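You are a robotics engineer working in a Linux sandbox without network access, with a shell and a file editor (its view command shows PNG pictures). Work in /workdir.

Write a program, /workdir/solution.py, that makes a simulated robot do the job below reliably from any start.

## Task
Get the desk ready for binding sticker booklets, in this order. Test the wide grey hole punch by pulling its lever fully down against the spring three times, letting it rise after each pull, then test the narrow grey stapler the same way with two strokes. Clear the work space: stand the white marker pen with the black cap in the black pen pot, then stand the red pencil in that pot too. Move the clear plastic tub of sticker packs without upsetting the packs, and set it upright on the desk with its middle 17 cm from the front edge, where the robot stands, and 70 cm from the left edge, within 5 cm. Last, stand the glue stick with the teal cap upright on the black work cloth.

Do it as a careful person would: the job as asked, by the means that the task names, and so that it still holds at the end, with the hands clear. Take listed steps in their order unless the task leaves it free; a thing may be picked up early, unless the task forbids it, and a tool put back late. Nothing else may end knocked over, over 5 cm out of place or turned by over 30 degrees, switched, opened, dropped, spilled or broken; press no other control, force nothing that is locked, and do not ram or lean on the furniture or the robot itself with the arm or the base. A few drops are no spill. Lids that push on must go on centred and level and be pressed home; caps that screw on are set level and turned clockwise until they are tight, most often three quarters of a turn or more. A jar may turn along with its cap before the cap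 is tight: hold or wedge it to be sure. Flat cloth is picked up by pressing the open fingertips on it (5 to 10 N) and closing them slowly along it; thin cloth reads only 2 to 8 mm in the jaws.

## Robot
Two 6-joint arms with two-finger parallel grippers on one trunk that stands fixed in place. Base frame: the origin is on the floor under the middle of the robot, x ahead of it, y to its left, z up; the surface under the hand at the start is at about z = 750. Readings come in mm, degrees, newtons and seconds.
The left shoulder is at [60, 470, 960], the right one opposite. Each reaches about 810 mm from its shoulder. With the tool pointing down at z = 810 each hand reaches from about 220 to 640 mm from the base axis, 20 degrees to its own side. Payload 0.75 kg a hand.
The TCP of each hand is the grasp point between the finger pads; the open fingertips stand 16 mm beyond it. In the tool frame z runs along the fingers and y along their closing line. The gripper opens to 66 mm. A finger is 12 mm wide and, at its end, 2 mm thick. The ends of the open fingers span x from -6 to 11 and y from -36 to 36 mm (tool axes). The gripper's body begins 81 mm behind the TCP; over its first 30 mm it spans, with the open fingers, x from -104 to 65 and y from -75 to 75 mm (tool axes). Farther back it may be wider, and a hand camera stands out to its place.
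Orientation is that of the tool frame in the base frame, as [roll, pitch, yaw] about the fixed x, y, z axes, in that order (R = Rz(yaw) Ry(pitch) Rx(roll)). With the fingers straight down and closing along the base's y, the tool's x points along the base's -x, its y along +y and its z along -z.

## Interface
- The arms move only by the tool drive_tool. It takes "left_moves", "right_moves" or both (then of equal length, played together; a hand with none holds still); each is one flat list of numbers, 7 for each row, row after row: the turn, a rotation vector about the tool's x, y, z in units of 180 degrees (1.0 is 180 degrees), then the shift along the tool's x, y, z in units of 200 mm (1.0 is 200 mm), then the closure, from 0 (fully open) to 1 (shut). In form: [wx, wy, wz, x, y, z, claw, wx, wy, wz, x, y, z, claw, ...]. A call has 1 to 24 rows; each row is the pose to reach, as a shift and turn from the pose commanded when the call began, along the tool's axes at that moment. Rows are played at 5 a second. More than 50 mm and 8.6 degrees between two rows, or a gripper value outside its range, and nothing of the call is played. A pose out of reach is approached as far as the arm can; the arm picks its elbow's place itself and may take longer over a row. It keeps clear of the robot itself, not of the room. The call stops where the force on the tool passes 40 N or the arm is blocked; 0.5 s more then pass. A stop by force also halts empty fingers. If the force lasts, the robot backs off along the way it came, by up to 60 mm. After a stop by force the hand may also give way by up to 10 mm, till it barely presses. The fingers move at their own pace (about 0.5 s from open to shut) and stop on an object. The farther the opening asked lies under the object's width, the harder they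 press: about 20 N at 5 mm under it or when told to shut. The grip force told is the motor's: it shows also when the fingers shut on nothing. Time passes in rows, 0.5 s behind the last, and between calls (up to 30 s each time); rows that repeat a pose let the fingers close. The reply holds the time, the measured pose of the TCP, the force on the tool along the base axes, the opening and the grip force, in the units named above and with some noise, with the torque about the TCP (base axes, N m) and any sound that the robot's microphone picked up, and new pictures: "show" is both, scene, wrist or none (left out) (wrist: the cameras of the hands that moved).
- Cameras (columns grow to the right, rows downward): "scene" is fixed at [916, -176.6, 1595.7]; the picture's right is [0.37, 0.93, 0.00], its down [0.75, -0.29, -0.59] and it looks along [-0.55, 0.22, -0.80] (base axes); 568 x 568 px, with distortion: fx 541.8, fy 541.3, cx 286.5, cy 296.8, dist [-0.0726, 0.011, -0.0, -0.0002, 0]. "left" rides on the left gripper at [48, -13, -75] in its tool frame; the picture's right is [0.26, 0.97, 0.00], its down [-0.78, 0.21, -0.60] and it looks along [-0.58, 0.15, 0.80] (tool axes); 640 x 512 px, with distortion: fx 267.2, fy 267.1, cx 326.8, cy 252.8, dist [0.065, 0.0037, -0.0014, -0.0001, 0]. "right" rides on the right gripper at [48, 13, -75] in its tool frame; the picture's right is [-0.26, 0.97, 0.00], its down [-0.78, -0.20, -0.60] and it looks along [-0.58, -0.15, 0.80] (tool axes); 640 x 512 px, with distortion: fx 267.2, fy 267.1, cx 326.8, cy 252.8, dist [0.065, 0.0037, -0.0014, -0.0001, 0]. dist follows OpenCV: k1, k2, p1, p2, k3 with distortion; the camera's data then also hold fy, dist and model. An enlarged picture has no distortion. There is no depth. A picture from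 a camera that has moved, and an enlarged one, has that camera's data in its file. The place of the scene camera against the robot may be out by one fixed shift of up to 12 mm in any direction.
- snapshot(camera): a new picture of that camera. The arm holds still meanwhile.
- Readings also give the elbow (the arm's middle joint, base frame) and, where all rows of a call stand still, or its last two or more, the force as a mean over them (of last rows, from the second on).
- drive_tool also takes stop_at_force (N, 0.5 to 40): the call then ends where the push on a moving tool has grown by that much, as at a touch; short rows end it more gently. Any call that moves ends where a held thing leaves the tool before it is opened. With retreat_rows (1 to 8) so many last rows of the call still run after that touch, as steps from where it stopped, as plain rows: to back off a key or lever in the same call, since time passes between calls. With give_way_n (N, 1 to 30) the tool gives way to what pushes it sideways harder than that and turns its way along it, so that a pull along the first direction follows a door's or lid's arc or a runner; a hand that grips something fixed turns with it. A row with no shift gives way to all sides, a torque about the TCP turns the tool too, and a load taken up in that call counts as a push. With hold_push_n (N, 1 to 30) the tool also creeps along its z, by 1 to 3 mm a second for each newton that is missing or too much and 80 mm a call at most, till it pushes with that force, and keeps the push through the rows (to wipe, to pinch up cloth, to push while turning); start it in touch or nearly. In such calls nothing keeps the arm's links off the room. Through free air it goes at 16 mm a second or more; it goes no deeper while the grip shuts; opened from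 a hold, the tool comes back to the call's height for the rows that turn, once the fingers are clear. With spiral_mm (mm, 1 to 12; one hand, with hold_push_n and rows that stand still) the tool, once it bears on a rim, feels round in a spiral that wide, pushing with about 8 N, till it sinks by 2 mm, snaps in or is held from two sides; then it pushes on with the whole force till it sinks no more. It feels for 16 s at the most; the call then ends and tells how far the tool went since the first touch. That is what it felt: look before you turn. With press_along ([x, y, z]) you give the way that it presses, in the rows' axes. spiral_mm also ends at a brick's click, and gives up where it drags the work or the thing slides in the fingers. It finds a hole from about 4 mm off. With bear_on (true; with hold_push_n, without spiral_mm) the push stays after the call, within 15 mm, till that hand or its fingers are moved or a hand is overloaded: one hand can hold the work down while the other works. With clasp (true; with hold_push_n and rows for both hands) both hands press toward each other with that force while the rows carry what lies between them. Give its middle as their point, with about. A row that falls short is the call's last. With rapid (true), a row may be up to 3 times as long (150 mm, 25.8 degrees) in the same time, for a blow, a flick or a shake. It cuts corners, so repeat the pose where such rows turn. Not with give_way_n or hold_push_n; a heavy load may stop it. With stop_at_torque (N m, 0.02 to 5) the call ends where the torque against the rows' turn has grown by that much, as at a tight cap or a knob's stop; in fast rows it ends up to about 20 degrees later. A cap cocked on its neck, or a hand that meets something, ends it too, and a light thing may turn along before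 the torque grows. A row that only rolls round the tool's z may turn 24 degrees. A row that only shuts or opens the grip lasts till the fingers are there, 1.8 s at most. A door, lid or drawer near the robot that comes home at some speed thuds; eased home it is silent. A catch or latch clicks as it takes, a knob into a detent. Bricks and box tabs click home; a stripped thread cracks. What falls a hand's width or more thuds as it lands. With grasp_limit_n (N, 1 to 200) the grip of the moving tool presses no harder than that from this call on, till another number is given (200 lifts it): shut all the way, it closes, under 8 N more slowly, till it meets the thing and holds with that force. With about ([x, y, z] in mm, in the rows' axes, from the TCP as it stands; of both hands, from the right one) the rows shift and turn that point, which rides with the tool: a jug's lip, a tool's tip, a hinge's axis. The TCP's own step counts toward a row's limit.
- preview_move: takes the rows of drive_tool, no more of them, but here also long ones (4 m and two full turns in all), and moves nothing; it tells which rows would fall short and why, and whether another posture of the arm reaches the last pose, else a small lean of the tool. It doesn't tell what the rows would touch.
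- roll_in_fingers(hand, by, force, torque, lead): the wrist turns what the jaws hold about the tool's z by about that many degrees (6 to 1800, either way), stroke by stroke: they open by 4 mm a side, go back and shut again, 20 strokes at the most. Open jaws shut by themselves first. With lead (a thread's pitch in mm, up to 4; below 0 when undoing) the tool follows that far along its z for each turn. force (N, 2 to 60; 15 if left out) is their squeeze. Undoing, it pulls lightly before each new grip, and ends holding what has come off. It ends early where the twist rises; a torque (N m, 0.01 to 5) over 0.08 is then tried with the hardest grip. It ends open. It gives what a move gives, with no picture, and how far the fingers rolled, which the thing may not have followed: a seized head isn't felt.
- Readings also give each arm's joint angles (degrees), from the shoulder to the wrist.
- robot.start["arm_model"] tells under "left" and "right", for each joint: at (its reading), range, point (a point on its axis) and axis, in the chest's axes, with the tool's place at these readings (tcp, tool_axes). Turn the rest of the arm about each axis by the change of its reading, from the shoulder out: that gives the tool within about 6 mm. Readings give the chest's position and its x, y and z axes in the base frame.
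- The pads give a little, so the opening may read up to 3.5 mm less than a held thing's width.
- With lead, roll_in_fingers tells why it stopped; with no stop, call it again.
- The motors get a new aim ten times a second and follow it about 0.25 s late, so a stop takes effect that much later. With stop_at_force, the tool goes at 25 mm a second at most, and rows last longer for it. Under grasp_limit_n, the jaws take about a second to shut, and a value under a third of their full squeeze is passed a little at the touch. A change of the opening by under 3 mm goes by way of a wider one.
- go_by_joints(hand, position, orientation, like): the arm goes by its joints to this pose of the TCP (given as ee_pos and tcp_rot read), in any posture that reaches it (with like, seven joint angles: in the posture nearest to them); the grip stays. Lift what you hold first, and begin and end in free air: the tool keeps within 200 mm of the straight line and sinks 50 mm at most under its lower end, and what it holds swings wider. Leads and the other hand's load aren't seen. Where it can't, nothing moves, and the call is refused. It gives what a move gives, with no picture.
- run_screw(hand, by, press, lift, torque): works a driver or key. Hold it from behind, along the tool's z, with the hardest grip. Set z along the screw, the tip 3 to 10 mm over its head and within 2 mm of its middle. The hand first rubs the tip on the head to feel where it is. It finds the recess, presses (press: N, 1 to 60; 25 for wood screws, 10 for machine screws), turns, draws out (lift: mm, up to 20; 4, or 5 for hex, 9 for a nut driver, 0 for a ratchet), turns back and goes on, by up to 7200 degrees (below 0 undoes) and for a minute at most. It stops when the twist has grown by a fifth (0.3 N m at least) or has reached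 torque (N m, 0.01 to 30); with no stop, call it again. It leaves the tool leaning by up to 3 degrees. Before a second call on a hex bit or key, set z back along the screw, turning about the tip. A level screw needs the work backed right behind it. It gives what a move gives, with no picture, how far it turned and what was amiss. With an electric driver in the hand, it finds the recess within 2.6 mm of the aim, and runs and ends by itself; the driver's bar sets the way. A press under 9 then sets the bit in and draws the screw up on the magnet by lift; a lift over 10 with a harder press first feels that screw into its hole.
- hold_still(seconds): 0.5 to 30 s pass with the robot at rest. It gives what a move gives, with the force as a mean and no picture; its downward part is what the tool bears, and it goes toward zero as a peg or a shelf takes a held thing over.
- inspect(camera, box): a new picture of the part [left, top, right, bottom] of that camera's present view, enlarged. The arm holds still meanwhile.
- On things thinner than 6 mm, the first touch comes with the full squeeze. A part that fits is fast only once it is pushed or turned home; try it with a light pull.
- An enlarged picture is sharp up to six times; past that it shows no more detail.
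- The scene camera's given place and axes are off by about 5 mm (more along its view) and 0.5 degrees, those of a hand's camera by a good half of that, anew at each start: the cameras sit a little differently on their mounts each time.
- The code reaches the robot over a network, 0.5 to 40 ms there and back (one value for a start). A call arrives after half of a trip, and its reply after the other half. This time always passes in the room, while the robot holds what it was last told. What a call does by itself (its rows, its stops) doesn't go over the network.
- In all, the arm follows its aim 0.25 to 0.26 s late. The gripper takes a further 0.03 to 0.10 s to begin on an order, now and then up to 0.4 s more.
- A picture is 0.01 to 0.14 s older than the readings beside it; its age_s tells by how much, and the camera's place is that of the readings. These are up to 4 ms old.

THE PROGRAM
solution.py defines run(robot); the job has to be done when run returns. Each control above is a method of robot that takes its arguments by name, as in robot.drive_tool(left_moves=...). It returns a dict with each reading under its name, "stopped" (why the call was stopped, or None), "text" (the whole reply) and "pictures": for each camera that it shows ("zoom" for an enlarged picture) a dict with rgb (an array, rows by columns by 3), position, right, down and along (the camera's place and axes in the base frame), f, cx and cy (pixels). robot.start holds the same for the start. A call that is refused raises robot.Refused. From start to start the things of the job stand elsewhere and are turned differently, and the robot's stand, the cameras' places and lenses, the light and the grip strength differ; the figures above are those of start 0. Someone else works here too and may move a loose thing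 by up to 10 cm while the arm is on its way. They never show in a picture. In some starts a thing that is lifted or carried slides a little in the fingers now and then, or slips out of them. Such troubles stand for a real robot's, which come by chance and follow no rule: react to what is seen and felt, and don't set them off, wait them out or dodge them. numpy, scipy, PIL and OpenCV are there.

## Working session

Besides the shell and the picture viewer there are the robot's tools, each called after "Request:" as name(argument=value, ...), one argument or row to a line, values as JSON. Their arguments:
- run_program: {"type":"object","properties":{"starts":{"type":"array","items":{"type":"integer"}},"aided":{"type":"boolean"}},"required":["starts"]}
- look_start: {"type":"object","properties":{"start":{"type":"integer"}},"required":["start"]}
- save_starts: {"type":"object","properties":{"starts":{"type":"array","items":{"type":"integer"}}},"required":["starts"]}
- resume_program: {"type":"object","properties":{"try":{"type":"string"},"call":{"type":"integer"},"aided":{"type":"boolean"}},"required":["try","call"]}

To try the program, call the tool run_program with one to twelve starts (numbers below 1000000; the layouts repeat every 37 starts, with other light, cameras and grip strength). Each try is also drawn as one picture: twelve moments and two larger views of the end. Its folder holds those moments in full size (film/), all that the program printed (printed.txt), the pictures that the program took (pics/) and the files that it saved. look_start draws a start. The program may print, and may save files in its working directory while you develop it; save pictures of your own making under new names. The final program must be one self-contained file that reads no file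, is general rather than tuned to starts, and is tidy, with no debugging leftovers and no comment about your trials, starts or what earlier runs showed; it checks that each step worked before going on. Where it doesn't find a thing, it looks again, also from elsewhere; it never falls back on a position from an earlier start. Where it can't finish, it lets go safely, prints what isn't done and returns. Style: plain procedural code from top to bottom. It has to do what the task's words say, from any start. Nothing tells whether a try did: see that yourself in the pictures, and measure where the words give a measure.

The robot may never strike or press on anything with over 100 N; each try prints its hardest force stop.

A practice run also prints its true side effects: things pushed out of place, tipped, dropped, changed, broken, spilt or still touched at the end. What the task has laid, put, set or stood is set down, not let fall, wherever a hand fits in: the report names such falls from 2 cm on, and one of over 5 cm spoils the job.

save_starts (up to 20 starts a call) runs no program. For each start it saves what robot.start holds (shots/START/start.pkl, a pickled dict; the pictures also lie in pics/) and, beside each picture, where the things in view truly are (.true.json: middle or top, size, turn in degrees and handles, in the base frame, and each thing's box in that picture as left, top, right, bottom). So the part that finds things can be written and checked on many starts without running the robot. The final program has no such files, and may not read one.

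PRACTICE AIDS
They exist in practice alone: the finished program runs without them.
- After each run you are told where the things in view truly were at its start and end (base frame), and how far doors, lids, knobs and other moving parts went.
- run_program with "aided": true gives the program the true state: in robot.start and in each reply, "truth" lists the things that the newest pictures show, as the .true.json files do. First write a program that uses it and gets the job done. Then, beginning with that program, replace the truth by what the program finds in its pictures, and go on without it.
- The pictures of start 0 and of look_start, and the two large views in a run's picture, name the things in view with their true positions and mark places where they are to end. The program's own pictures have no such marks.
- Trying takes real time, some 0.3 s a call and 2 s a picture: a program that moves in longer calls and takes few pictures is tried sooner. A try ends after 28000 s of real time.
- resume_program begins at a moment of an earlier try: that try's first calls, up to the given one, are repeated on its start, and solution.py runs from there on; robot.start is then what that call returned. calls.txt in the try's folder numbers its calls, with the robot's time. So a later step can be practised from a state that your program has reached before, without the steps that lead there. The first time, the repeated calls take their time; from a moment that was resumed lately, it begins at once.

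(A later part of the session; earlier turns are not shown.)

```bash
cd /workdir/dev; cat parts/40_pictures.py parts/55_survey.py
```

```text
# ------------------------------------------------------------------------------------------------ pictures

WOOD_TINT = np.float32([0.29, 0.36])  # the logarithms of red over green and of green over blue
BRIGHTEST = np.log(255 + 6)


def eye_pose(job, view):
    """The calibrated pose of the camera that took a picture."""
    if view["camera"] == "scene":
        return view["told_eye"] @ twist(job["scene_error"])
    hand, arm = view["camera"], job[view["camera"]]
    mount = np.linalg.inv(tool_at(hand, view["joints"][hand])) @ view["told_eye"]
    tool = shifted(tool_at(hand, view["joints"][hand] + arm["offsets"]), arm["base_error"])
    return tool @ mount @ twist(arm["mount_error"])


def make_view(job, camera, picture):
    view = {"camera": camera, "rgb": np.asarray(picture["rgb"]),
            "lens": np.array([[picture["f"], 0, picture["cx"]], [0, picture.get("fy", picture["f"]), picture["cy"]],
                              [0, 0, 1]]),
            "dist": np.array(picture.get("dist", np.zeros(5)), float),
            "told_eye": frame(picture["position"], Rotation.from_matrix(
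                np.transpose([picture["right"], picture["down"], picture["along"]])).as_matrix()),
            "joints": {hand: read_joints(job, hand) for hand in SIDE},
            "openings": {hand: opening_of(job, hand) for hand in SIDE}}
    view["eye"] = eye_pose(job, view)
    view["open"] = unblocked(job, view)
    view["logs"] = np.log(cv2.GaussianBlur(np.float32(view["rgb"]), (0, 0), 0.6) + 6)
    view["colours"] = colour_maps(job, view)
    return view


def look(job, camera):
    view = make_view(job, camera, job["robot"].snapshot(camera=camera)["pictures"][camera])
    job["last_view"][camera] = view
    return view


def zoom(job, camera, point, radius):
    """An enlarged picture of the surroundings of a point; None if the camera does not see it."""
    last = job["last_view"][camera]
    height, width = last["rgb"].shape[:2]
    (u, v), depth = project(last, point), (point - last["eye"][:3, 3]) @ last["eye"][:3, 2]
    if depth < 50 or not (0 < u < width and 0 < v < height):
        return None
    half = int(np.clip(last["lens"][0, 0] * radius / depth, height / 12, height / 2 - 2))
    u, v = int(np.clip(u, half, width - half)), int(np.clip(v, half, height - half))
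    reply = job["robot"].inspect(camera=camera, box=[u - half, v - half, u + half, v + half])
    return make_view(job, camera, reply["pictures"]["zoom"])


def project(view, points):
    """The pixels of points in the base frame; points behind the camera fall far outside the picture."""
    x, y, z = np.moveaxis((np.asarray(points, float) - view["eye"][:3, 3]) @ view["eye"][:3, :3], -1, 0)
    k1, k2, p1, p2, _ = view["dist"]
    ahead = z > 0.35 * np.hypot(x, y)
    x, y = x / np.where(ahead, z, 1e9), y / np.where(ahead, z, 1e9)
    r2 = x * x + y * y
    scale = 1 + k1 * r2 + k2 * r2 * r2
    u = view["lens"][0, 0] * (x * scale + 2 * p1 * x * y + p2 * (r2 + 2 * x * x)) + view["lens"][0, 2]
    v = view["lens"][1, 1] * (y * scale + p1 * (r2 + 2 * y * y) + 2 * p2 * x * y) + view["lens"][1, 2]
    return np.where(ahead[..., None], np.stack([u, v], -1), -9999)


def sample(image, pixels):
    grid = np.float32(pixels if pixels.ndim == 3 else pixels[None])
    values = cv2.remap(image, grid[..., 0], grid[..., 1], cv2.INTER_LINEAR)
    return values if pixels.ndim == 3 else values[0]


def level_grid(xs, ys, z):
    return np.stack(np.broadcast_arrays(xs[:, None], ys[None, :], z), -1).astype(float)


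def ramp(values, low, high):
    return np.clip((values - low) / (high - low), 0, 1)


def wood_in(job, view, tones):
    """The tint and the level of the desk's wood in a picture. A camera's first guess is taken in front of the robot."""
    if view["camera"] not in job["wood"]:
        pixels = project(view, level_grid(np.arange(200, 480, 8), np.arange(-500, 700, 8), DESK))
        job["wood"][view["camera"]] = np.median(sample(tones, pixels)[sample(view["open"], pixels) > 0], axis=0)
    for spread in (0.14, 0.1):
        like = (np.abs(tones - job["wood"][view["camera"]]) < [spread, spread, 0.9]).all(-1) & (view["open"] > 0)
        if like.mean() > 0.05:
            job["wood"][view["camera"]] = np.median(tones[like], axis=0)
    return job["wood"][view["camera"]]


def colour_maps(job, view):
    """How much each pixel is of each colour, from 0 to 255, judged against the desk's wood in the same picture."""
    tones = view["logs"] @ np.float32([[1, 0, 1 / 3], [-1, 1, 1 / 3], [0, -1, 1 / 3]])
    wood = wood_in(job, view, tones)
    (a, b, level), white = np.moveaxis(tones - wood, -1, 0), min(0.65, 0.7 * (BRIGHTEST - wood[2]))
    greyness = -(a * WOOD_TINT[0] + b * WOOD_TINT[1]) / (WOOD_TINT @ WOOD_TINT)
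    redness = (a * WOOD_TINT[1] - b * WOOD_TINT[0]) / np.linalg.norm(WOOD_TINT)
    grey = ramp(greyness, 0.45, 0.8) * ramp(greyness, 1.7, 1.35) * ramp(np.abs(redness), 0.25, 0.15)
    maps = {"wood": ramp(greyness, 0.7, 0.35) * ramp(greyness, -0.8, -0.5) * ramp(np.abs(redness), 0.2, 0.1),
            "light": grey * ramp(level, -0.15, 0.25), "white": grey * ramp(level, 0.3 * white, white),
            "dark": np.maximum(grey * ramp(level, 0.0, -0.4), ramp(level, -0.9, -1.3)),
            "red": ramp(redness, 0.12, 0.35) * ramp(greyness, 0.9, 0.6),
            "bright": ramp(level, -0.1, 1.5 * white) * ramp(greyness, 0.3, 0.7),
            "teal": ramp(a, -0.55, -0.85) * ramp(np.abs(b + 0.36), 0.3, 0.18), "blue": ramp(b, -0.6, -0.85),
            "green": ramp(a, -0.4, -0.55) * ramp(b, -0.2, 0), "yellow": ramp(b, 0.3, 0.6) * ramp(a, -0.4, -0.25)}
    return {name: np.uint8(255.5 * image) for name, image in maps.items()}


def unblocked(job, view):
    """1 where a picture shows neither the arms nor the camera's own fingers."""
    mask = np.ones(view["rgb"].shape[:2], np.uint8)
    for hand in SIDE:
        joints, opening = as_true(job, hand, view["joints"][hand]), view["openings"][hand]
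        if hand == view["camera"]:
            wedge = np.array([[x * half, opening / 2 + y, z] for x in (-1, 1) for z, half, reach in
                              ((19, 9, 6), (-20, 14, 26), (-38, 18, 60), (-72, 24, 70)) for y in (-3, reach)])
            for sign in (-1, 1):
                rays = place(np.linalg.inv(view["eye"]) @ tool_at(hand, joints), wedge * [1, sign, 1])
                pixels = rays[:, :2] / np.maximum(rays[:, 2:], 2) * view["lens"][0, 0] + view["lens"][:2, 2]
                cv2.fillConvexPoly(mask, cv2.convexHull(np.int32(np.clip(pixels, -2e4, 2e4))), 0)
        else:
            balls = np.r_[arm_balls(hand, joints, opening), rod_balls(shoulder(hand), elbow(hand, joints), 36)]
            depths = (balls[:, :3] - view["eye"][:3, 3]) @ view["eye"][:3, 2]
            for pixel, radius, depth in zip(project(view, balls[:, :3]), balls[:, 3], depths):
                if pixel[0] > -9000:
                    cv2.circle(mask, np.int32(pixel), int(view["lens"][0, 0] * (1.2 * radius + 2) / depth), 0, -1)
    return mask


def gather(views, colour, points):
    """The mean colour value of points over the views that show them, and how many views do."""
    total, count = 0, 0
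    clear_of_stand = (points[..., 0] > STAND_FRONT) | (np.abs(points[..., 1]) > STAND_SIDE)
    for view in views:
        pixels = project(view, points)
        shown = np.float32(sample(view["open"], pixels) * clear_of_stand)
        total, count = total + shown * sample(view["colours"][colour], pixels), count + shown
    return total / 255 / np.maximum(count, 1), count


# --------------------------------------------------------------------------------------------- calibration

GRAIN_STEP = 1.5
GRAIN_XS, GRAIN_YS = np.arange(80, 900, GRAIN_STEP), np.arange(-850, 950, GRAIN_STEP)


def grain(view):
    """The desk's grain seen from above, and where the picture shows it."""
    pixels = project(view, level_grid(GRAIN_XS, GRAIN_YS, DESK))
    wood = cv2.erode(np.float32(sample(view["colours"]["wood"] * view["open"], pixels) > 178), np.ones((3, 3)))
    level = sample(view["logs"].mean(-1), pixels)
    mean = cv2.GaussianBlur(level * wood, (0, 0), 4) / (cv2.GaussianBlur(wood, (0, 0), 4) + 1e-3)
    return cv2.GaussianBlur(np.clip(level - mean, -0.15, 0.15) * wood, (0, 0), 0.7), wood


def sight_lines(view, points):
    return unit(place(np.linalg.inv(view["eye"]), points))


def match_grain(scene, view, reach):
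    """Pairs of sight lines, of the scene camera and of a hand's camera, to the same spots of the grain."""
    (known, known_wood), (seen, seen_wood), half = grain(scene), grain(view), 14
    margin, size = half + reach, (2 * half + 1, 2 * half + 1)
    usable = (cv2.blur(seen_wood, size) > 0.85) & (cv2.blur(known_wood, size) > 0.5)
    spots = np.argwhere(usable[margin:-margin - 1:9, margin:-margin - 1:9]) * 9 + margin
    pairs = []
    for i, j in np.random.default_rng(0).permutation(spots)[:150]:
        fit = cv2.matchTemplate(known[i - margin:i + margin + 1, j - margin:j + margin + 1],
                                seen[i - half:i + half + 1, j - half:j + half + 1], cv2.TM_CCOEFF_NORMED)
        _, peak, _, (c, r) = cv2.minMaxLoc(fit)
        if peak > 0.65 and 0 < r < 2 * reach and 0 < c < 2 * reach:
            low, high = np.array([fit[r - 1, c], fit[r, c - 1]]), np.array([fit[r + 1, c], fit[r, c + 1]])
            shift = np.array([r, c]) - reach + 0.5 * (low - high) / (low - 2 * peak + high - 1e-9)
            point = np.array([GRAIN_XS[i], GRAIN_YS[j], DESK])
            pairs.append([point + np.r_[shift * GRAIN_STEP, 0], point])
    pairs = np.reshape(pairs, (-1, 2, 3))
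    return sight_lines(scene, pairs[:, 0]), sight_lines(view, pairs[:, 1])


def set_errors(job, errors):
    job["scene_error"] = errors[:6]
    for hand, own in zip(SIDE, np.split(errors[6:], 2)):
        job[hand]["offsets"], job[hand]["mount_error"], job[hand]["base_error"] = np.split(own, [6, 12])


def mismatch(job, scene, view, pairs):
    """By how many thousandths of a radian the hand camera's sight lines miss the spots."""
    eye = eye_pose(job, scene)
    rays = pairs[0] @ eye[:3, :3].T
    spots = eye[:3, 3] + rays * (DESK - eye[2, 3]) / rays[:, 2:]
    return 1000 * (unit(place(np.linalg.inv(eye_pose(job, view)), spots)) - pairs[1])


def calibrate(job, scene, views):
    """Fit the joints' offsets and the cameras' errors so that all pictures agree on the desk's grain."""
    spread = np.r_[0.5, 0.5, 0.5, 11, 11, 11,
                   np.tile([1, 0.5, 0.6, 3.5, 2, 2.5, 0.3, 0.3, 0.3, 2.5, 2.5, 3.5, 4, 4, 3], 2)]

    def residuals(errors, matches, scale):
        set_errors(job, errors * spread)
        misses = [mismatch(job, scene, view, pairs) / scale for view, pairs in matches]
        return np.concatenate([(miss / (1 + (miss ** 2).sum(1, keepdims=True)) ** 0.42).ravel() * 0.5
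                               for miss in misses] + [errors])

    errors = np.zeros(len(spread))
    for reach, scales in ((45, (60, 15, 5)), (12, (8, 2.5)), (4, (2,))):
        matches = [(view, match_grain(scene, view, reach)) for view in views]
        for scale in scales:
            errors = least_squares(residuals, errors, args=(matches, scale), max_nfev=25, ftol=1e-4).x
        set_errors(job, errors * spread)
        for view in [scene] + views:
            view["eye"] = eye_pose(job, view)
    for view in [scene] + views:
        view["open"] = unblocked(job, view)
    agreed = [view["camera"] for view, pairs in matches
              if (np.linalg.norm(mismatch(job, scene, view, pairs), axis=1) < 5).sum() >= 15]
    return all(agreed.count(hand) >= 3 for hand in SIDE)


# -------------------------------------------------------------------------------------------------- survey

PARKED = {"left": frame((280, 625, 1050), pointing(35, 0, 0)), "right": frame((280, -625, 1050), pointing(-35, 0, 0))}
# Tool poses to look from: the position, then the fingers' azimuth, lean and roll.
LOOKOUTS = {
    "left": [((330, 470, 1040), (80, 55, 155)), ((520, 330, 1060), (0, 45, 165)), ((470, 60, 1040), (-45, 40, 155)),
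             ((330, 330, 980), (-30, 10, 110)), ((340, 130, 1000), (-45, 20, 0)), ((330, 330, 980), (0, 0, 0)),
             ((380, 200, 1000), (0, 10, -100))],
    "right": [((350, -330, 980), (0, 0, -90)), ((400, -300, 1000), (10, 20, 0)), ((300, -200, 960), (50, 0, 0)),
              ((330, -120, 980), (45, 10, 100)), ((380, -150, 1030), (70, 55, 160)),
              ((480, -300, 1040), (20, 45, 150))]}
CORNER_LOOKOUTS = [((380, 200, 1000), (0, 10, -100)), ((330, 400, 1000), (10, 15, -80)),
                   ((300, 600, 1000), (20, 15, -80))]
ON_DESK = ["hole punch", "stapler", "marker", "pencil", "pen pot", "tub", "glue stick"]


def park(job, *hands):
    for hand in hands:
        if np.linalg.norm(difference(true_pose(job, hand), PARKED[hand])[1]) > 30:
            travel(job, hand, PARKED[hand])


def look_round(job, rise=0):
    """A scene picture with the arms out of the way, and the pictures that the hands take on a round each."""
    job["keep_out"].append(UNSURVEYED)
    try:
        park(job, *SIDE)
        views = [look(job, "scene")]
        for hand in SIDE:
            open_fingers(job, hand)
            for position, orientation in LOOKOUTS[hand]:
                travel(job, hand, frame(position + rise * UP, pointing(*orientation)))
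                views.append(look(job, hand))
            park(job, hand)
    finally:
        job["keep_out"].pop()
    return views


def find_tub_goal(job, views):
    """Where the tub is to stand, measured from the front left corner of the desk."""
    outward = [view for view in views if view["camera"] == "left" and view["eye"][1, 2] > 0.4]
    corner = best_fit(outward, KINDS["desk corner"], (150, 900), (200, 330)) if outward else None
    for position, orientation in CORNER_LOOKOUTS:
        if corner is None:
            travel(job, "left", frame(position, pointing(*orientation)))
            corner = best_fit([look(job, "left")], KINDS["desk corner"], (150, 900), (200, 330))
    if corner is None:
        raise RuntimeError("the desk's edges were not found")
    return corner[:3, 3] + [170, -700, 0]


def survey(job):
    """Calibrate the arms and the cameras, find the things and measure the desk."""
    views = look_round(job)
    if not calibrate(job, views[0], views[1:]):
        views += look_round(job, 30)[1:]
        if not calibrate(job, views[0], views[1:]):
            raise RuntimeError("the cameras could not be calibrated")
    job["things"] = {}
    for name in ON_DESK:
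        if not spot_anywhere(job, name, views):
            find_again(job, name)
    behind_tub = where(job, "tub") @ frame((0, -185, 0))
    job["keep_out"] = [(*behind_tub[:2, 3], heading(behind_tub[:2, 0]), 220, 100, 0, DESK + 110)]
    job["tub_goal"] = find_tub_goal(job, views)


def spot_anywhere(job, name, views):
    """Search the pictures of a round for a thing, going first by the scene picture and then by all of them."""
    return any(spot(job, name, views, rough_views, anywhere=True) for rough_views in (views[:1], views))


def find_again(job, name):
    if not spot_anywhere(job, name, look_round(job, 15)):
        raise RuntimeError(f"the {name} was not found")


def nearest_hand(job, name):
    return min(SIDE, key=lambda hand: np.linalg.norm(shoulder(hand) - where(job, name)[:3, 3]))


def refresh(job):
    """Take the hands out of the way and note where the things stand now, as far as the scene camera shows them."""
    park(job, *SIDE)
    scene = look(job, "scene")
    for name in list(job["things"]):
        pose, fit = settle_on_desk([scene], KINDS[name], where(job, name))
        if fit < KINDS[name]["least"] or np.linalg.norm(pose[:3, 3] - where(job, name)[:3, 3]) > 10:
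            spot(job, name, [view for view in [zoom(job, "scene", pose[:3, 3], 220)] if view is not None] or [scene])


def close_views(job, hand, point, radius):
    return [view for view in (look(job, hand), zoom(job, "scene", point, radius)) if view is not None]


def same_place(a, b, slack=1.0):
    turn, shift = difference(a, b)
    return np.linalg.norm(shift) < 9 * slack and np.linalg.norm(turn) < 7 * slack


def approach(job, name, plan, height):
    """Hover over a thing and look, until it lies where it was expected. Gives the hand and its pose at the thing.

    A thing that does not show from there is sought on a round, and counts as seen if that finds it in the same place.
    """
    confirmed = False
    for slack in (1, 1, 1.3, 1.6, 2, 2.5):
        before = where(job, name)
        hand, pose = plan(job, name)
        park(job, OTHER[hand])
        open_fingers(job, hand)
        travel(job, hand, tool_at(hand, above(hand, pose, height)))
        if not spot(job, name, close_views(job, hand, before[:3, 3], 170)) and not confirmed:
            find_again(job, name)
            confirmed = same_place(before, where(job, name), 1.5)
        elif same_place(before, where(job, name), slack):
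            return hand, where(job, name) @ np.linalg.inv(before) @ pose
    raise RuntimeError(f"the {name} does not stay in its place")


def last_look(job, name, hand):
    """Make sure, just before a thing is touched, that it does not show clearly better somewhere else.

    The hand now hides a part of it, which leaves its place along its length less sure.
    """
    before = where(job, name)
    views = close_views(job, hand, before[:3, 3], 170)
    spot(job, name, views)
    old_fit, new_fit = likeness(views, KINDS[name]["look"], np.array([before, where(job, name)]))
    turn, shift = difference(before, where(job, name))
    TRACE("last look", name, turn, shift, round(float(old_fit), 2), round(float(new_fit), 2))
    if new_fit > old_fit + 0.15 and (np.linalg.norm(shift / [18, 9, 9]) > 1 or np.linalg.norm(turn) > 7):
        raise RuntimeError(f"the {name} has been moved")
    note(job, name, before)


def first_of(options, name):
    """The hand and the pose of the best of these ways to get at a thing."""
    if not options:
        raise RuntimeError(f"no hand gets at the {name}")
    return options[0][1:]


def room_at(job, hand, pose, opening, *ignored):
    """How far the hand stays from the desk (but for its fingers) and the things; very little if out of reach."""
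    joints = reach_joints(hand, pose)
    if joints is None:
        return -99.0
    balls = arm_balls(hand, joints, opening)
    return min(block_gaps(balls, blocks_but(job, *ignored)).min(), over_desk(balls[2 * len(FINGER_BALLS):]))


def ease(hand, pose):
    """How many degrees the joints stay from their limits and from a stretch at which friction reads as a push."""
    joints = solve_joints(hand, pose)
    return min((joints - JOINT_LOW).min(), (JOINT_HIGH - joints).min(), joints[2] - STRETCHED)
```

```bash
cd /workdir/dev; cat parts/20_clearance.py parts/30_motion.py parts/65_holding.py parts/90_run.py; cat potonly.py
```

```text
# ----------------------------------------------------------------------------------------------- clearance

# Spheres (x, y, z, radius) in the tool's frame. A finger's y counts outward from its pad.
FINGER_BALLS = np.array([[2.5 + side * spread, radius, 16 - depth, radius] for side in (-1, 1)
                         for depth, radius, spread in ((2.5, 2.5, 6), (8, 3.5, 5), (15, 5, 5), (24, 7, 5.5),
                                                       (35, 9.5, 6), (49, 12.5, 7), (68, 15, 8))])
# The long edges of a finger, which flares toward its base.
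FINGER_EDGES = np.array([[side * (2.5 + 0.345 * depth), part * depth, 16 - depth, 3] for side in (-1, 1)
                         for part in (0.13, 0.26, 0.39) for depth in range(18, 67, 6)])
HAND_BALLS = np.array([[x, y, -96, 20] for x in (-12, 12) for y in (-56, -28, 0, 28, 56)]
                      + [[50, 13, -86, 15], [50, -13, -86, 15], [28, 0, -108, 18], [-45, 0, -110, 24],
                         [-86, 10, -114, 27], [-86, -10, -114, 27], [0, 0, -130, 36], [0, 0, -165, 32],
                         [0, 0, -200, 34]], float)
STAND_FRONT, STAND_SIDE = 165, 592
# Upright blocks: x, y, yaw, half length, half width, rounding added all round, height of the top.
ROBOT_BLOCKS = np.array([(0, 0, 0, STAND_FRONT - 20, STAND_SIDE - 20, 20, 835), (60, 470, 0, 0, 0, 85, 985),
                         (60, -470, 0, 0, 0, 85, 985)])
UNSURVEYED = (620, 100, 0, 210, 500, 0, DESK + 180)


def carry_balls(pose, balls):
    return np.c_[place(pose, balls[:, :3]), balls[:, 3]]


def finger_balls(opening, finger=FINGER_BALLS):
    one = finger + [0, opening / 2, 0, 0]
    return np.r_[one, one * [1, -1, 1, 1]]


def rod_balls(a, b, radius):
    count = int(np.linalg.norm(np.subtract(b, a)) / radius / 1.5) + 2
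    return np.c_[np.linspace(a, b, count), np.full(count, radius)]


def arm_balls(hand, joints, opening):
    """Spheres round the fingers, the hand and the forearm."""
    pose = tool_at(hand, joints)
    forearm = rod_balls(pose[:3, 3] - HAND_LENGTH * pose[:3, 2], elbow(hand, joints), 36)
    return np.r_[carry_balls(pose, np.r_[finger_balls(opening), HAND_BALLS]), forearm]


def block_gaps(balls, blocks):
    """How far each sphere stays from the nearest block."""
    x, y, yaw, length, width, rounding, top = np.array(blocks, float).T[:, :, None]
    dx, dy, c, s = balls[:, 0] - x, balls[:, 1] - y, np.cos(np.radians(yaw)), np.sin(np.radians(yaw))
    aside = np.hypot(np.maximum(np.abs(c * dx + s * dy) - length, 0), np.maximum(np.abs(c * dy - s * dx) - width, 0))
    aside, over = aside - rounding, balls[:, 2] - top
    outside = np.hypot(np.maximum(aside, 0), np.maximum(over, 0)) + np.minimum(np.maximum(aside, over), 0)
    return outside.min(0) - balls[:, 3]


def ball_gap(a, b):
    return (cdist(a[:, :3], b[:, :3]) - a[:, 3:] - b[:, 3]).min()


def over_desk(balls):
    return (balls[:, 2] - balls[:, 3]).min() - DESK


def blocks_but(job, *names):
    """The robot's stand, with a berth round it, and the things on the desk as last seen, without the named ones."""
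    things = [thing["block"] for name, thing in job["things"].items() if name not in names]
    return [*(ROBOT_BLOCKS + job["berth"] * np.array([0, 0, 0, 0, 0, 1, 1])), *job["keep_out"], *things]


def way_gaps(job, hand, way, load=None):
    """The clearance of the arm and its load from the desk, the things and the other arm along a way."""
    other = arm_balls(OTHER[hand], true_joints(job, OTHER[hand]), FULL_OPENING) + [0, 0, 0, 20]
    blocks, gaps = blocks_but(job), []
    for joints in way:
        balls = arm_balls(hand, joints, opening_of(job, hand))
        if load is not None:
            balls = np.r_[balls, carry_balls(tool_at(hand, joints), load)]
        gaps.append(min(block_gaps(balls, blocks).min(), over_desk(balls), ball_gap(balls, other)))
    return np.array(gaps)


# -------------------------------------------------------------------------------------------------- motion

STICTION = np.array([0.1, 0.75, 0.3, 0.12, 0.2, 0.22])
SOFTNESS = np.array([0.2, 0.2, 0.2, 0.65, 0.65, 0.65])  # degrees that each joint yields to one newton metre
TOUCH = 13.0  # newtons: more than friction alone shows while the tool goes down


def new_job(robot):
    """All that the program knows: the latest reading, the calibration, the things' places and what is in hand."""
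    job = {"robot": robot, "reading": robot.start, "things": {}, "scene_error": np.zeros(6), "wood": {},
           "last_view": {}, "grip": None, "keep_out": [UNSURVEYED], "berth": 13.0, "tub_front": np.array([-1.0, 0, 0]),
           "strokes": {}, "held_end": {}, "potted": set(), "before": {}, "contents": {}}
    for hand in SIDE:
        job[hand] = {"aim": read_pose(job, hand), "closure": 0.0, "direction": np.zeros(6),
                     "lag": {1: -STICTION, -1: STICTION}, "weight": 0.0,
                     "offsets": np.zeros(6), "mount_error": np.zeros(6), "base_error": np.zeros(3)}
    return job


def read_pose(job, hand):
    axes = Rotation.from_euler("xyz", job["reading"][hand + "_tcp_rot"], degrees=True).as_matrix()
    return frame(job["reading"][hand + "_ee_pos"], axes)


def read_joints(job, hand):
    return solve_joints(hand, read_pose(job, hand))


def as_true(job, hand, joints):
    """The joint angles of a faultless arm that would stand where this arm does when it reads these."""
    return solve_joints(hand, shifted(tool_at(hand, joints + job[hand]["offsets"]), job[hand]["base_error"]))


def as_read(job, hand, joints):
    return solve_joints(hand, shifted(tool_at(hand, joints), -job[hand]["base_error"])) - job[hand]["offsets"]


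def true_joints(job, hand):
    return as_true(job, hand, read_joints(job, hand))


def true_pose(job, hand):
    return tool_at(hand, true_joints(job, hand))


def opening_of(job, hand):
    return job["reading"][hand + "_gripper_width"]


def play(job, hand, aims, **options):
    """Command these tool poses, in rows and calls of the allowed size. Gives why it was stopped, or None."""
    arm = job[hand]
    poses = [pose for a, b in zip([arm["aim"]] + aims, aims) for pose in between(a, b, 48, 8.3)]
    calls = -(-len(poses) // 24)
    for part in np.array_split(np.array(poses), calls):
        rows = []
        for pose in part:
            turn, shift = difference(arm["aim"], pose)
            rows += [*(turn / 180), *(shift / 200), arm["closure"]]
        job["reading"] = job["robot"].drive_tool(**{hand + "_moves": [float(v) for v in rows]}, **options)
        arm["aim"] = part[-1]
        if job["reading"]["stopped"]:
            arm["aim"], arm["direction"] = read_pose(job, hand), np.zeros(6)
            arm["lag"] = {1: -STICTION, -1: STICTION}
            return job["reading"]["stopped"]
        if "out of reach" in job["reading"]["text"]:
            lag = np.where(arm["direction"] > 0, arm["lag"][1], arm["lag"][-1])
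            arm["aim"] = tool_at(hand, read_joints(job, hand) - lag)
            job["berth"] = job["berth"] + 5 * ("robot's body" in job["reading"]["text"])
            return "out of reach"
    return None


def yielding(hand, joints):
    """How far the joints give way to one newton that pushes the tool up."""
    rises = [tool_at(hand, joints + step)[2, 3] - tool_at(hand, joints)[2, 3] for step in np.eye(6)]
    return SOFTNESS * np.degrees(rises) / 1000


def follow(job, hand, way, learn=True, push=0.0, **options):
    """Drive along true joint angles, aiming each joint ahead by the lag that friction gives it in its direction.

    The aim also leads by what it takes to bear the weight in the hand, and to end up pressing down with the push.
    """
    arm = job[hand]
    before = read_joints(job, hand)
    way = np.array([as_read(job, hand, joints) for joints in way])
    way = np.r_[way[:-1], [0.3 * way[-2] + 0.7 * way[-1]], way[-1:]]
    leads = [(arm["weight"] - push * k / (len(way) - 1)) * yielding(hand, joints) for k, joints in enumerate(way)]
    lag, aims = before - solve_joints(hand, arm["aim"]) + leads[0], []
    for k in range(1, len(way)):
        step = way[k] - way[k - 1]
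        arm["direction"] = np.where(np.abs(step) > 0.012, np.sign(step), arm["direction"])
        lag = np.where(np.abs(step) > 0.012, np.where(step > 0, arm["lag"][1], arm["lag"][-1]), lag)
        if k == 1:
            aims.append(way[0] - lag + leads[0])
        aims.append(way[k] - lag + leads[k])
    stopped = play(job, hand, [tool_at(hand, joints) for joints in aims + aims[-1:]], **options)
    if learn and not stopped:
        now = read_joints(job, hand)
        stuck = (np.abs(now - before) < 0.03) & (np.abs(way[-1] - now) > 0.08)
        seen = np.clip(now - aims[-1] + leads[-1] - 0.12 * stuck * arm["direction"], -3.5, 3.5)
        lags = {sign: np.where(arm["direction"] == sign, seen, arm["lag"][sign]) for sign in (1, -1)}
        width = np.clip(lags[-1] - lags[1], 0.5 * STICTION, 2.8 * STICTION + 0.2)
        arm["lag"] = {1: np.where(arm["direction"] < 0, lags[-1] - width, lags[1]),
                      -1: np.where(arm["direction"] < 0, lags[-1], lags[1] + width)}
    return stopped


def settle(job, hand, goal, within):
    """Correct the tool until it truly lies this near the goal. It gives up where something holds the tool back."""
    lag, last_miss = job[hand]["lag"], np.inf
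    for _ in range(6):
        turn, miss = (np.linalg.norm(part) for part in difference(true_pose(job, hand), goal))
        if miss < within and turn < within / 2:
            return
        held_back = miss > max(7, 0.8 * last_miss) or bearing(job, hand) > TOUCH
        if held_back or follow(job, hand, [true_joints(job, hand), solve_joints(hand, goal)]):
            job[hand]["lag"] = lag
            return
        last_miss = miss


def move(job, hand, goal, within=None, step=20.0, **options):
    """Move the tool along a straight line."""
    way = straight_way(hand, [true_pose(job, hand), goal], step)
    if way is None:
        way = joint_way(true_joints(job, hand), solve_joints(hand, goal))
    stopped = follow(job, hand, way, **options)
    if within and not stopped:
        settle(job, hand, goal, within)
    return stopped


def above(hand, pose, height):
    """The joint angles for the pose raised by this much, drawn in toward the shoulder as far as need be."""
    inward = unit((shoulder(hand) - pose[:3, 3]) * [1, 1, 0])
    for back in range(0, int(height) + 1, 20):
        joints = reach_joints(hand, shifted(pose, height * UP + back * inward))
        if joints is not None:
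            return joints
    return solve_joints(hand, pose)


def travel(job, hand, goal, load=None, within=None):
    """Go to a pose through free air, as low as keeps the arm and its load clear of everything."""
    start, end, best = true_joints(job, hand), solve_joints(hand, goal), None
    heights = (0, 40, 90, 150, 220, 300)
    for first, last in sorted(((a, b) for a in heights for b in heights), key=sum):
        corners = [start, above(hand, tool_at(hand, start), first), above(hand, goal, last), end]
        way = [start] + [q for a, b in zip(corners, corners[1:]) if np.abs(a - b).max() > 1e-3
                         for q in joint_way(a, b)[1:]] + [end]
        gaps = way_gaps(job, hand, way, load)
        along = np.r_[0, np.cumsum(np.abs(np.diff(way, axis=0)).max(1))]
        wanted = np.minimum(30, np.minimum(gaps[0] - 3 + along / 2, gaps[-1] - 3 + (along[-1] - along) / 2))
        shortfall = (wanted - gaps).max()
        if best is None or shortfall < best[0]:
            best = shortfall, way[:-1] if len(way) > 2 else way
        if shortfall <= 0:
            break
    if best[0] > 22:
        raise RuntimeError(f"the {hand} arm has no clear way")
    if follow(job, hand, best[1]):
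        raise RuntimeError(f"the {hand} arm was stopped on its way")
    if within:
        settle(job, hand, goal, within)


def bearing(job, hand):
    """The upward force on the tool, with the joints' friction in it."""
    return job["reading"][hand + "_ft_force"][2]


def ease_off(job, hand):
    """Where the tool presses down harder than a touch, raise its aim by as much."""
    if bearing(job, hand) > TOUCH:
        aim = solve_joints(hand, job[hand]["aim"])
        play(job, hand, [tool_at(hand, aim + (bearing(job, hand) - TOUCH + 3) * yielding(hand, aim))] * 2)


def touch_down(job, hand, goal):
    """Lower the tool in short steps until it is at the goal or bears on something."""
    for pose in between(true_pose(job, hand), goal, 7, 5):
        if bearing(job, hand) > TOUCH or move(job, hand, pose, step=3.0, learn=False):
            break
    ease_off(job, hand)


def set_fingers(job, hand, opening):
    """Open or shut the fingers; a stop halts them, so they are then told again."""
    job[hand]["closure"] = float(np.clip(1 - opening / FULL_OPENING, 0, 1))
    if play(job, hand, [job[hand]["aim"]] * 3):
        play(job, hand, [job[hand]["aim"]] * 3)


def open_fingers(job, hand):
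    """Open the fingers fully, which also takes them out of their camera's view."""
    if opening_of(job, hand) < FULL_OPENING - 5:
        set_fingers(job, hand, FULL_OPENING)


# ------------------------------------------------------------------------------------ taking and letting go

def holds(job):
    """Whether the fingers still stand as far apart as the thing is wide. The tub may pry them open a little."""
    grip = job["grip"]
    if grip is None:
        return False
    widest = grip["width"] + (11 if grip["name"] == "tub" else 4)
    return max(0.45, grip["width"] - 5) < opening_of(job, grip["hand"]) < widest


def check_grip(job, stopped=None):
    if not holds(job):
        raise RuntimeError(f"the {job['grip']['name']} is not in the fingers")
    if stopped:
        raise RuntimeError(f"the hand was stopped with the {job['grip']['name']}")


def reach_down(job, name, hand, pose):
    """Lower the open fingers round a thing. A canted hand stays higher by as much as its lower finger stands out."""
    low = shifted(pose, opening_of(job, hand) / 2 * abs(pose[2, 1]) * UP)
    if move(job, hand, low, step=4.0, learn=False) or true_pose(job, hand)[2, 3] - low[2, 3] > 8:
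        raise RuntimeError(f"the fingers did not get down to the {name}")
    ease_off(job, hand)


def take(job, name, hand, pose, width, opening, shape, clear):
    """Shut the fingers round a thing, coming from a height that clears it. Its shape is spheres in its own frame."""
    set_fingers(job, hand, opening)
    if move(job, hand, shifted(pose, clear * UP), within=1.5):
        raise RuntimeError(f"the hand was stopped over the {name}")
    last_look(job, name, hand)
    reach_down(job, name, hand, pose)
    if abs(pose[2, 1]) > 0.2:
        set_fingers(job, hand, width + 4)
        reach_down(job, name, hand, pose)
    set_fingers(job, hand, 0)
    held = np.linalg.inv(true_pose(job, hand)) @ where(job, name)
    TRACE("take", name, difference(pose, true_pose(job, hand)), opening_of(job, hand), job["reading"][hand + "_ft_force"])
    job["grip"] = {"name": name, "hand": hand, "width": width, "opening": opening, "held": held, "shape": shape,
                   "home": true_pose(job, hand)}
    del job["things"][name]
    check_grip(job)


def held_pose(job):
    return true_pose(job, job["grip"]["hand"]) @ job["grip"]["held"]


def load_of(job):
    return carry_balls(job["grip"]["held"], job["grip"]["shape"])


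def carry(job, goal, within=None):
    travel(job, job["grip"]["hand"], goal, load_of(job), within)
    check_grip(job)


def lift(job, height):
    hand = job["grip"]["hand"]
    check_grip(job, move(job, hand, tool_at(hand, above(hand, true_pose(job, hand), height)), step=10.0))


def nearest_rest(name, pose):
    """The pose in which a thing would rest on the desk right under this one."""
    rest = min(KINDS[name]["rests"], key=lambda rest: abs(rest[2, 0] - pose[2, 0]))
    return frame((*pose[:2, 3], rest[2, 3]), rest[:3, :3] if stands(rest) else turn_z(heading(pose[:2, 0])))


def release(job, opening, away):
    """Open the fingers, note whether the thing is left in the pot or where on the desk, and draw the hand off."""
    grip = job["grip"]
    name, hand = grip["name"], grip["hand"]
    rest = nearest_rest(name, held_pose(job))
    if name in job["before"] and np.linalg.norm((rest - where(job, "pen pot"))[:2, 3]) < POT_RADIUS + 12:
        job["potted"].add(name)
    else:
        note(job, name, rest)
    job["grip"], job[hand]["weight"] = None, 0.0
    set_fingers(job, hand, opening)
    move(job, hand, shifted(true_pose(job, hand), away), step=10.0, learn=False)
    TRACE("released", name, way_gaps(job, hand, [true_joints(job, hand)]))


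def set_down(job, pose):
    """Lower the held thing to the tool pose at which it rests on the desk, let go, and rise well clear of it."""
    grip = job["grip"]
    hand = grip["hand"]
    touch_down(job, hand, pose)
    job[hand]["weight"] = 0.0
    if bearing(job, hand) < TOUCH - 4:
        move(job, hand, shifted(pose, -0.5 * UP), step=3.0, learn=False, push=2.0)
        ease_off(job, hand)
    TRACE("down", difference(pose, true_pose(job, hand)), job["reading"][hand + "_ft_force"])
    TRUE(job, "sticker tub", "glue stick")
    set_fingers(job, hand, grip["width"] + 5)
    release(job, grip["opening"], 44 * (UP - pose[:3, 2]))


def let_go(job):
    """Put down what is held, open the fingers and take the hands out of the way."""
    grip = job["grip"]
    if holds(job):
        if grip["name"] == "tub":
            rest = nearest_rest("tub", held_pose(job)) @ np.linalg.inv(grip["held"])
        else:
            rest = grip["home"]
            carry(job, shifted(rest, 25 * UP), within=2.0)
        set_down(job, rest)
    elif grip is not None:
        release(job, grip["opening"], 50 * UP)
    park(job, *SIDE)


# ------------------------------------------------------------------------------------------------- the job

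STEPS = [("finding the things", survey, ()),
         ("testing the hole punch", test_lever, ("hole punch", 3)),
         ("testing the stapler", test_lever, ("stapler", 2)),
         ("standing the marker in the pen pot", stand_in_pot, ("marker",)),
         ("standing the pencil in the pen pot", stand_in_pot, ("pencil",)),
         ("moving the tub", move_tub, ()),
         ("standing the glue stick on the cloth", stand_glue, ())]
ATTEMPTS = 6


def attempt(job, step, *arguments):
    """Carry out a step. True if it worked; otherwise say what went wrong."""
    try:
        step(job, *arguments)
        return True
    except Exception as trouble:
        print(f"Trouble: {trouble}.")
        TRACE(*([] if isinstance(trouble, RuntimeError) else ["CRASH", __import__("traceback").format_exc()]))
        return False


def run(robot):
    job = new_job(robot)
    for number, (_, step, arguments) in enumerate(STEPS):
        for _ in range(ATTEMPTS):
            if attempt(job, let_go) and attempt(job, refresh) and attempt(job, step, *arguments):
                break
        else:
            attempt(job, let_go)
            print("Not done: " + ", ".join(text for text, _, _ in STEPS[number:]) + ".")
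            return
    attempt(job, let_go)
    print("All done.")

STEPS[:]=[STEPS[0],STEPS[3],STEPS[4]]
```

```bash
cd /workdir/dev; cat t80.py; echo ------; cat t81.py; echo -----; cat t82.py; echo ----; cat t77.py; echo; cat potset.py; ls ../runs | tail -30; cat ed.py
```

```text
from potset import *
import ds
R={}; log=[]
ds.TRACE=lambda *a: log.append(a)
for c in pot_sets(sys.argv[1:]):
    if c['why']=='lower_into_pot' and 'tip' in c and np.abs(c['axis']).max()<2:
        job,L,rod=c['job'],c['L'],c['rod']; Lh=KINDS[rod]['length']/2; me=np.array(c['me']['centre'])
        V=[get(L,job,n) for n in c['ns']]; job['things']['pen pot']={'pose':frame(c['epot'])}; del log[:]
        t=time.time(); W=centred_on_pot(job,V); t=time.time()-t; msg=' '.join('%s %s %.2f'%(a[1][0],a[2][1:],a[3]) for a in log); res=[]
        for views in (V,W):
            best=None
            for end in ([job['held_end'][rod]] if rod in job['held_end'] else (1,-1)):
                job['grip']=dict(name=rod,hand='left',held=np.linalg.inv(true_pose(job,'left'))@frame(c['tip']+Lh*UP,turn_z(heading(true_pose(job,'left')[:2,2]))@turn_y(-90*end)))
                job['held_end'][rod]=end; ok=measure_held(job,views); s=log[-1][2][0]
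                if best is None or s>best[0]: best=s,end,held_pose(job)
            job['held_end'][rod]=best[1]; res.append((me-c['pot'])-(best[2][:3,3]-c['epot']))
        R.setdefault((c['d'],rod),[]).append((np.r_[res[0],res[1]],msg))
A=[]
for k,v in R.items():
    a=np.median([x[0] for x in v],0); print(k[0].ljust(14),k[1],a[:3],a[3:],v[-1][1]); A+=[x[0] for x in v]
A=np.array(A); print(np.percentile(np.hypot(A[:,0],A[:,1]),[50,75,90,100]),np.percentile(np.hypot(A[:,3],A[:,4]),[50,75,90,100]),A.mean(0),A.std(0),t)
------
from potset import *
R={}
for c in pot_sets(sys.argv[1:],False):
    if c['why']=='lower_into_pot' and 'tip' in c:
        Lh=KINDS[c['rod']]['length']/2; me=np.array(c['me']['centre']); L=c['L']
        if np.abs(c['axis']).max()>1.2 or 'scene' not in L[0]['pictures']: continue
        s=np.array(L[0]['pictures']['scene']['position'])-c['pot']; w=np.array(L[c['n']]['pictures']['zoom']['position'])-c['pot']
        e=(me-c['tip']-c['pot']+c['epot'])*[1,1,0]; u=unit(w*[1,1,0])
        R.setdefault(c['d'],{}).setdefault(c['rod'],[]).append([e@u,np.cross(u,e)[2]]); R[c['d']]['g']=(abs((heading(s)-heading(w)+90)%180-90),heading(s),90-angle_between(s,UP),np.linalg.norm(s),heading(w),len(c['ns']))
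for k,v in sorted(R.items(),key=lambda kv:kv[1]['g']):
    print(k.ljust(14),'sep %2d scene az %4d el %2d dist %4d watch %4d n%d'%v['g'],*[np.median(v[r],0) for r in('marker','pencil') if r in v])
-----
from potset import *
import ds
log=[]; ds.TRACE=lambda *a: log.append(a); E=[[],[]]
OFF={'yellow':60,'blue':0,'red':-60,'green':-120,'dark':120}
seen={}
for c in pot_sets(sys.argv[1:]):
    if c['why']=='study_pot':
        k=seen[c['d']]=seen.get(c['d'],0)+1
        if k>3 or c['rod']=='pencil': continue
        job,L=c['job'],c['L']; V=[get(L,job,n) for n in c['ns']]; job['things']['pen pot']={'pose':frame(c['epot'])}
        yaw=[t['yaw'] for t in c['T'] if t['name']=='pen pot'][0]
        rm=[t for t in c['T'] if t['name']=='marker pen'][-1]; a=heading(np.array(rm['centre'])-c['pot'])
        yaw+=90*round((a-180-yaw)/90); out=[]
        for i,views in enumerate((V,centred_on_pot(job,V))):
            del log[:]; pot_contents(job,views)
            errs=[((a[2]-yaw-OFF[a[1]]+180)%360-180,a[3]) for a in log if a[0]=='pen']; E[i].append([e[0] for e in errs])
            tp=[a for a in log if a[0]=='top'][0]
            out.append(' '.join('%4d/%.1f'%e for e in errs)+' rm %.0f'%np.linalg.norm((tp[2]-np.array(rm['centre'])+c['pot'])[:2]))
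        print(c['d'].ljust(14),k,' || '.join(out))
print(np.abs(E).mean(1))
----
# pencil insertion: true geometry by stage
import pickle,sys,glob,numpy as np,re
np.set_printoptions(precision=0,suppress=True,linewidth=200)
def nums(s): return [float(x) for x in re.findall(r'-?\d+\.?\d*(?:e-?\d+)?',s.replace('float64',''))]
def pol(v): return '%d@%d'%(np.hypot(*v[:2]),np.degrees(np.arctan2(v[1],v[0])))
for d in sorted(sum([glob.glob('/workdir/runs/'+a) for a in sys.argv[1:]],[])):
    L=pickle.load(open(d+'/log.pkl','rb')); out=open(d+'/out.txt').read().split('\n'); rod=None; print('==',d[14:]); pot=None
    for l in out:
        m=re.match(r"\[(\d+)\] (entry|bottom|at|stage|held|released|take marker|take pencil)(.*)",l)
        if not m: continue
        n=int(m[1])
        if m[2].startswith('take'): rod=m[2][5:]; continue
        if rod!='pencil': continue
        T=[e['truth'] for e in L[:n+1] if any(t['name']=='pen pot' for t in e.get('truth',[]))][-1]
        p=[np.array(t.get('top',t.get('centre'))) for t in T if t['name']=='pen pot'][0]
        if m[2]=='entry': e=nums(m[3]); en=np.array(e[1:3]); pot=p; print(n,'entry',pol(en),'worth %.0f floor %d az %d'%(e[0],e[4],e[5])); first=True; continue
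        if pot is None: continue
        if m[2]=='held': print('      ',m[3][:100]) if 'False' in l else None; continue
        me=[t for t in T if t['name']=='pencil'][0]
        if first: print('   ',[(t['name'][:4],pol(np.array(t['centre'])-p)) for t in T if t['name'] in('pen','pencil','marker pen') and t is not me]); first=False
        print('  ',n,m[2],'est',np.array(nums(m[3])[:3]),'F',nums(m[3])[3:6],'true mid',np.array(me['centre'][:2])-pot[:2]-en,'tip z',me['centre'][2]-836,'yaw/tilt',me['yaw'],me['tilt'],'pot',(p-pot)[:2])

from sets import *
import re
def nums(s): return [float(x) for x in re.findall(r'-?\d+\.?\d*(?:e-?\d+)?',s.replace('float64',''))]
def pot_sets(pats,pics=True):
    """yields dicts for every pair of pot zooms"""
    for d in sorted(sum([glob.glob('/workdir/runs/'+a) for a in pats],[])):
        d=os.path.basename(d)
        try:
            if pics: L,job=light_log(d)
            else: L=pickle.load(open(f'/workdir/runs/{d}/log.pkl','rb')); job=None
            out=open(f'/workdir/runs/{d}/out.txt').read().split('\n')
        except Exception as x: continue
        ev=[(int(m[1]),m[2],m[3]) for m in (re.match(r"\[(\d+)\] (held|take marker|take pencil|fit \['pen pot'\])(.*)",l) for l in out) if m]
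        for e in L:
            if e['call']=='inspect' and 'pot_views' in e['stack'] and e['kw']['camera']!='scene' and 'truth' in e:
                n=e['n']; ns=[n-1,n] if 'pot_views' in L[n-1]['stack'] and L[n-1]['kw']['camera']=='scene' else [n]
                T={}
                for k in ns:
                    for t in L[k]['truth']: T[(t['name'],tuple(t.get('centre',t.get('top'))))]=t
                T=list(T.values()); pots=[np.r_[t.get('top',t.get('centre'))[:2],750] for t in T if t['name']=='pen pot']
                if not pots: continue
                rod=([None]+[x[1][5:] for x in ev if x[0]<n and x[1].startswith('take')])[-1]
                held=[x[2] for x in ev if x[0]==n and x[1]=='held']
                fits=[np.array(nums(x[2])[:3]) for x in ev if x[0]<=n and x[1].startswith('fit')]
                c=dict(d=d,L=L,job=job,ns=ns,n=n,why=e['stack'][e['stack'].index('pot_views')-1],T=T,pot=pots[0],rod=rod,epot=fits[-1] if fits else pots[0])
                if held and 'True' in held[0]:
                    v=nums(held[0].split('tip')[1]); c['tip']=np.array(v[:3]); c['axis']=np.array(v[3:5])
                    c['me']=[t for t in T if t['name']==TN.get(rod,rod)][0]
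                yield c
036_start1005
037_start1004
037_start1005
037_start1031
037_start143
038_start1010
038_start1011
038_start1012
038_start1013
038_start1014
038_start1015
039_start1016
039_start1017
039_start1018
039_start1019
039_start1020
039_start1021
040_start1016
041_start1016
042_start1016
043_start1016
044_start1016
045_start1016
046_start1016
047_start1016
047_start112
047_start117
047_start133
047_start28
047_start33
def sub(f,a,b):
    import glob
    p=glob.glob('/workdir/dev/parts/'+f+'*')[0]; s=open(p).read(); assert s.count(a)==1,(f,s.count(a),a); open(p,'w').write(s.replace(a,b))
def swap(f,a,b,new):
    import glob
    p=glob.glob('/workdir/dev/parts/'+f+'*')[0]; s=open(p).read(); i=s.index(a); j=s.index(b,i) if b else len(s); open(p,'w').write(s[:i]+new+s[j:])
```

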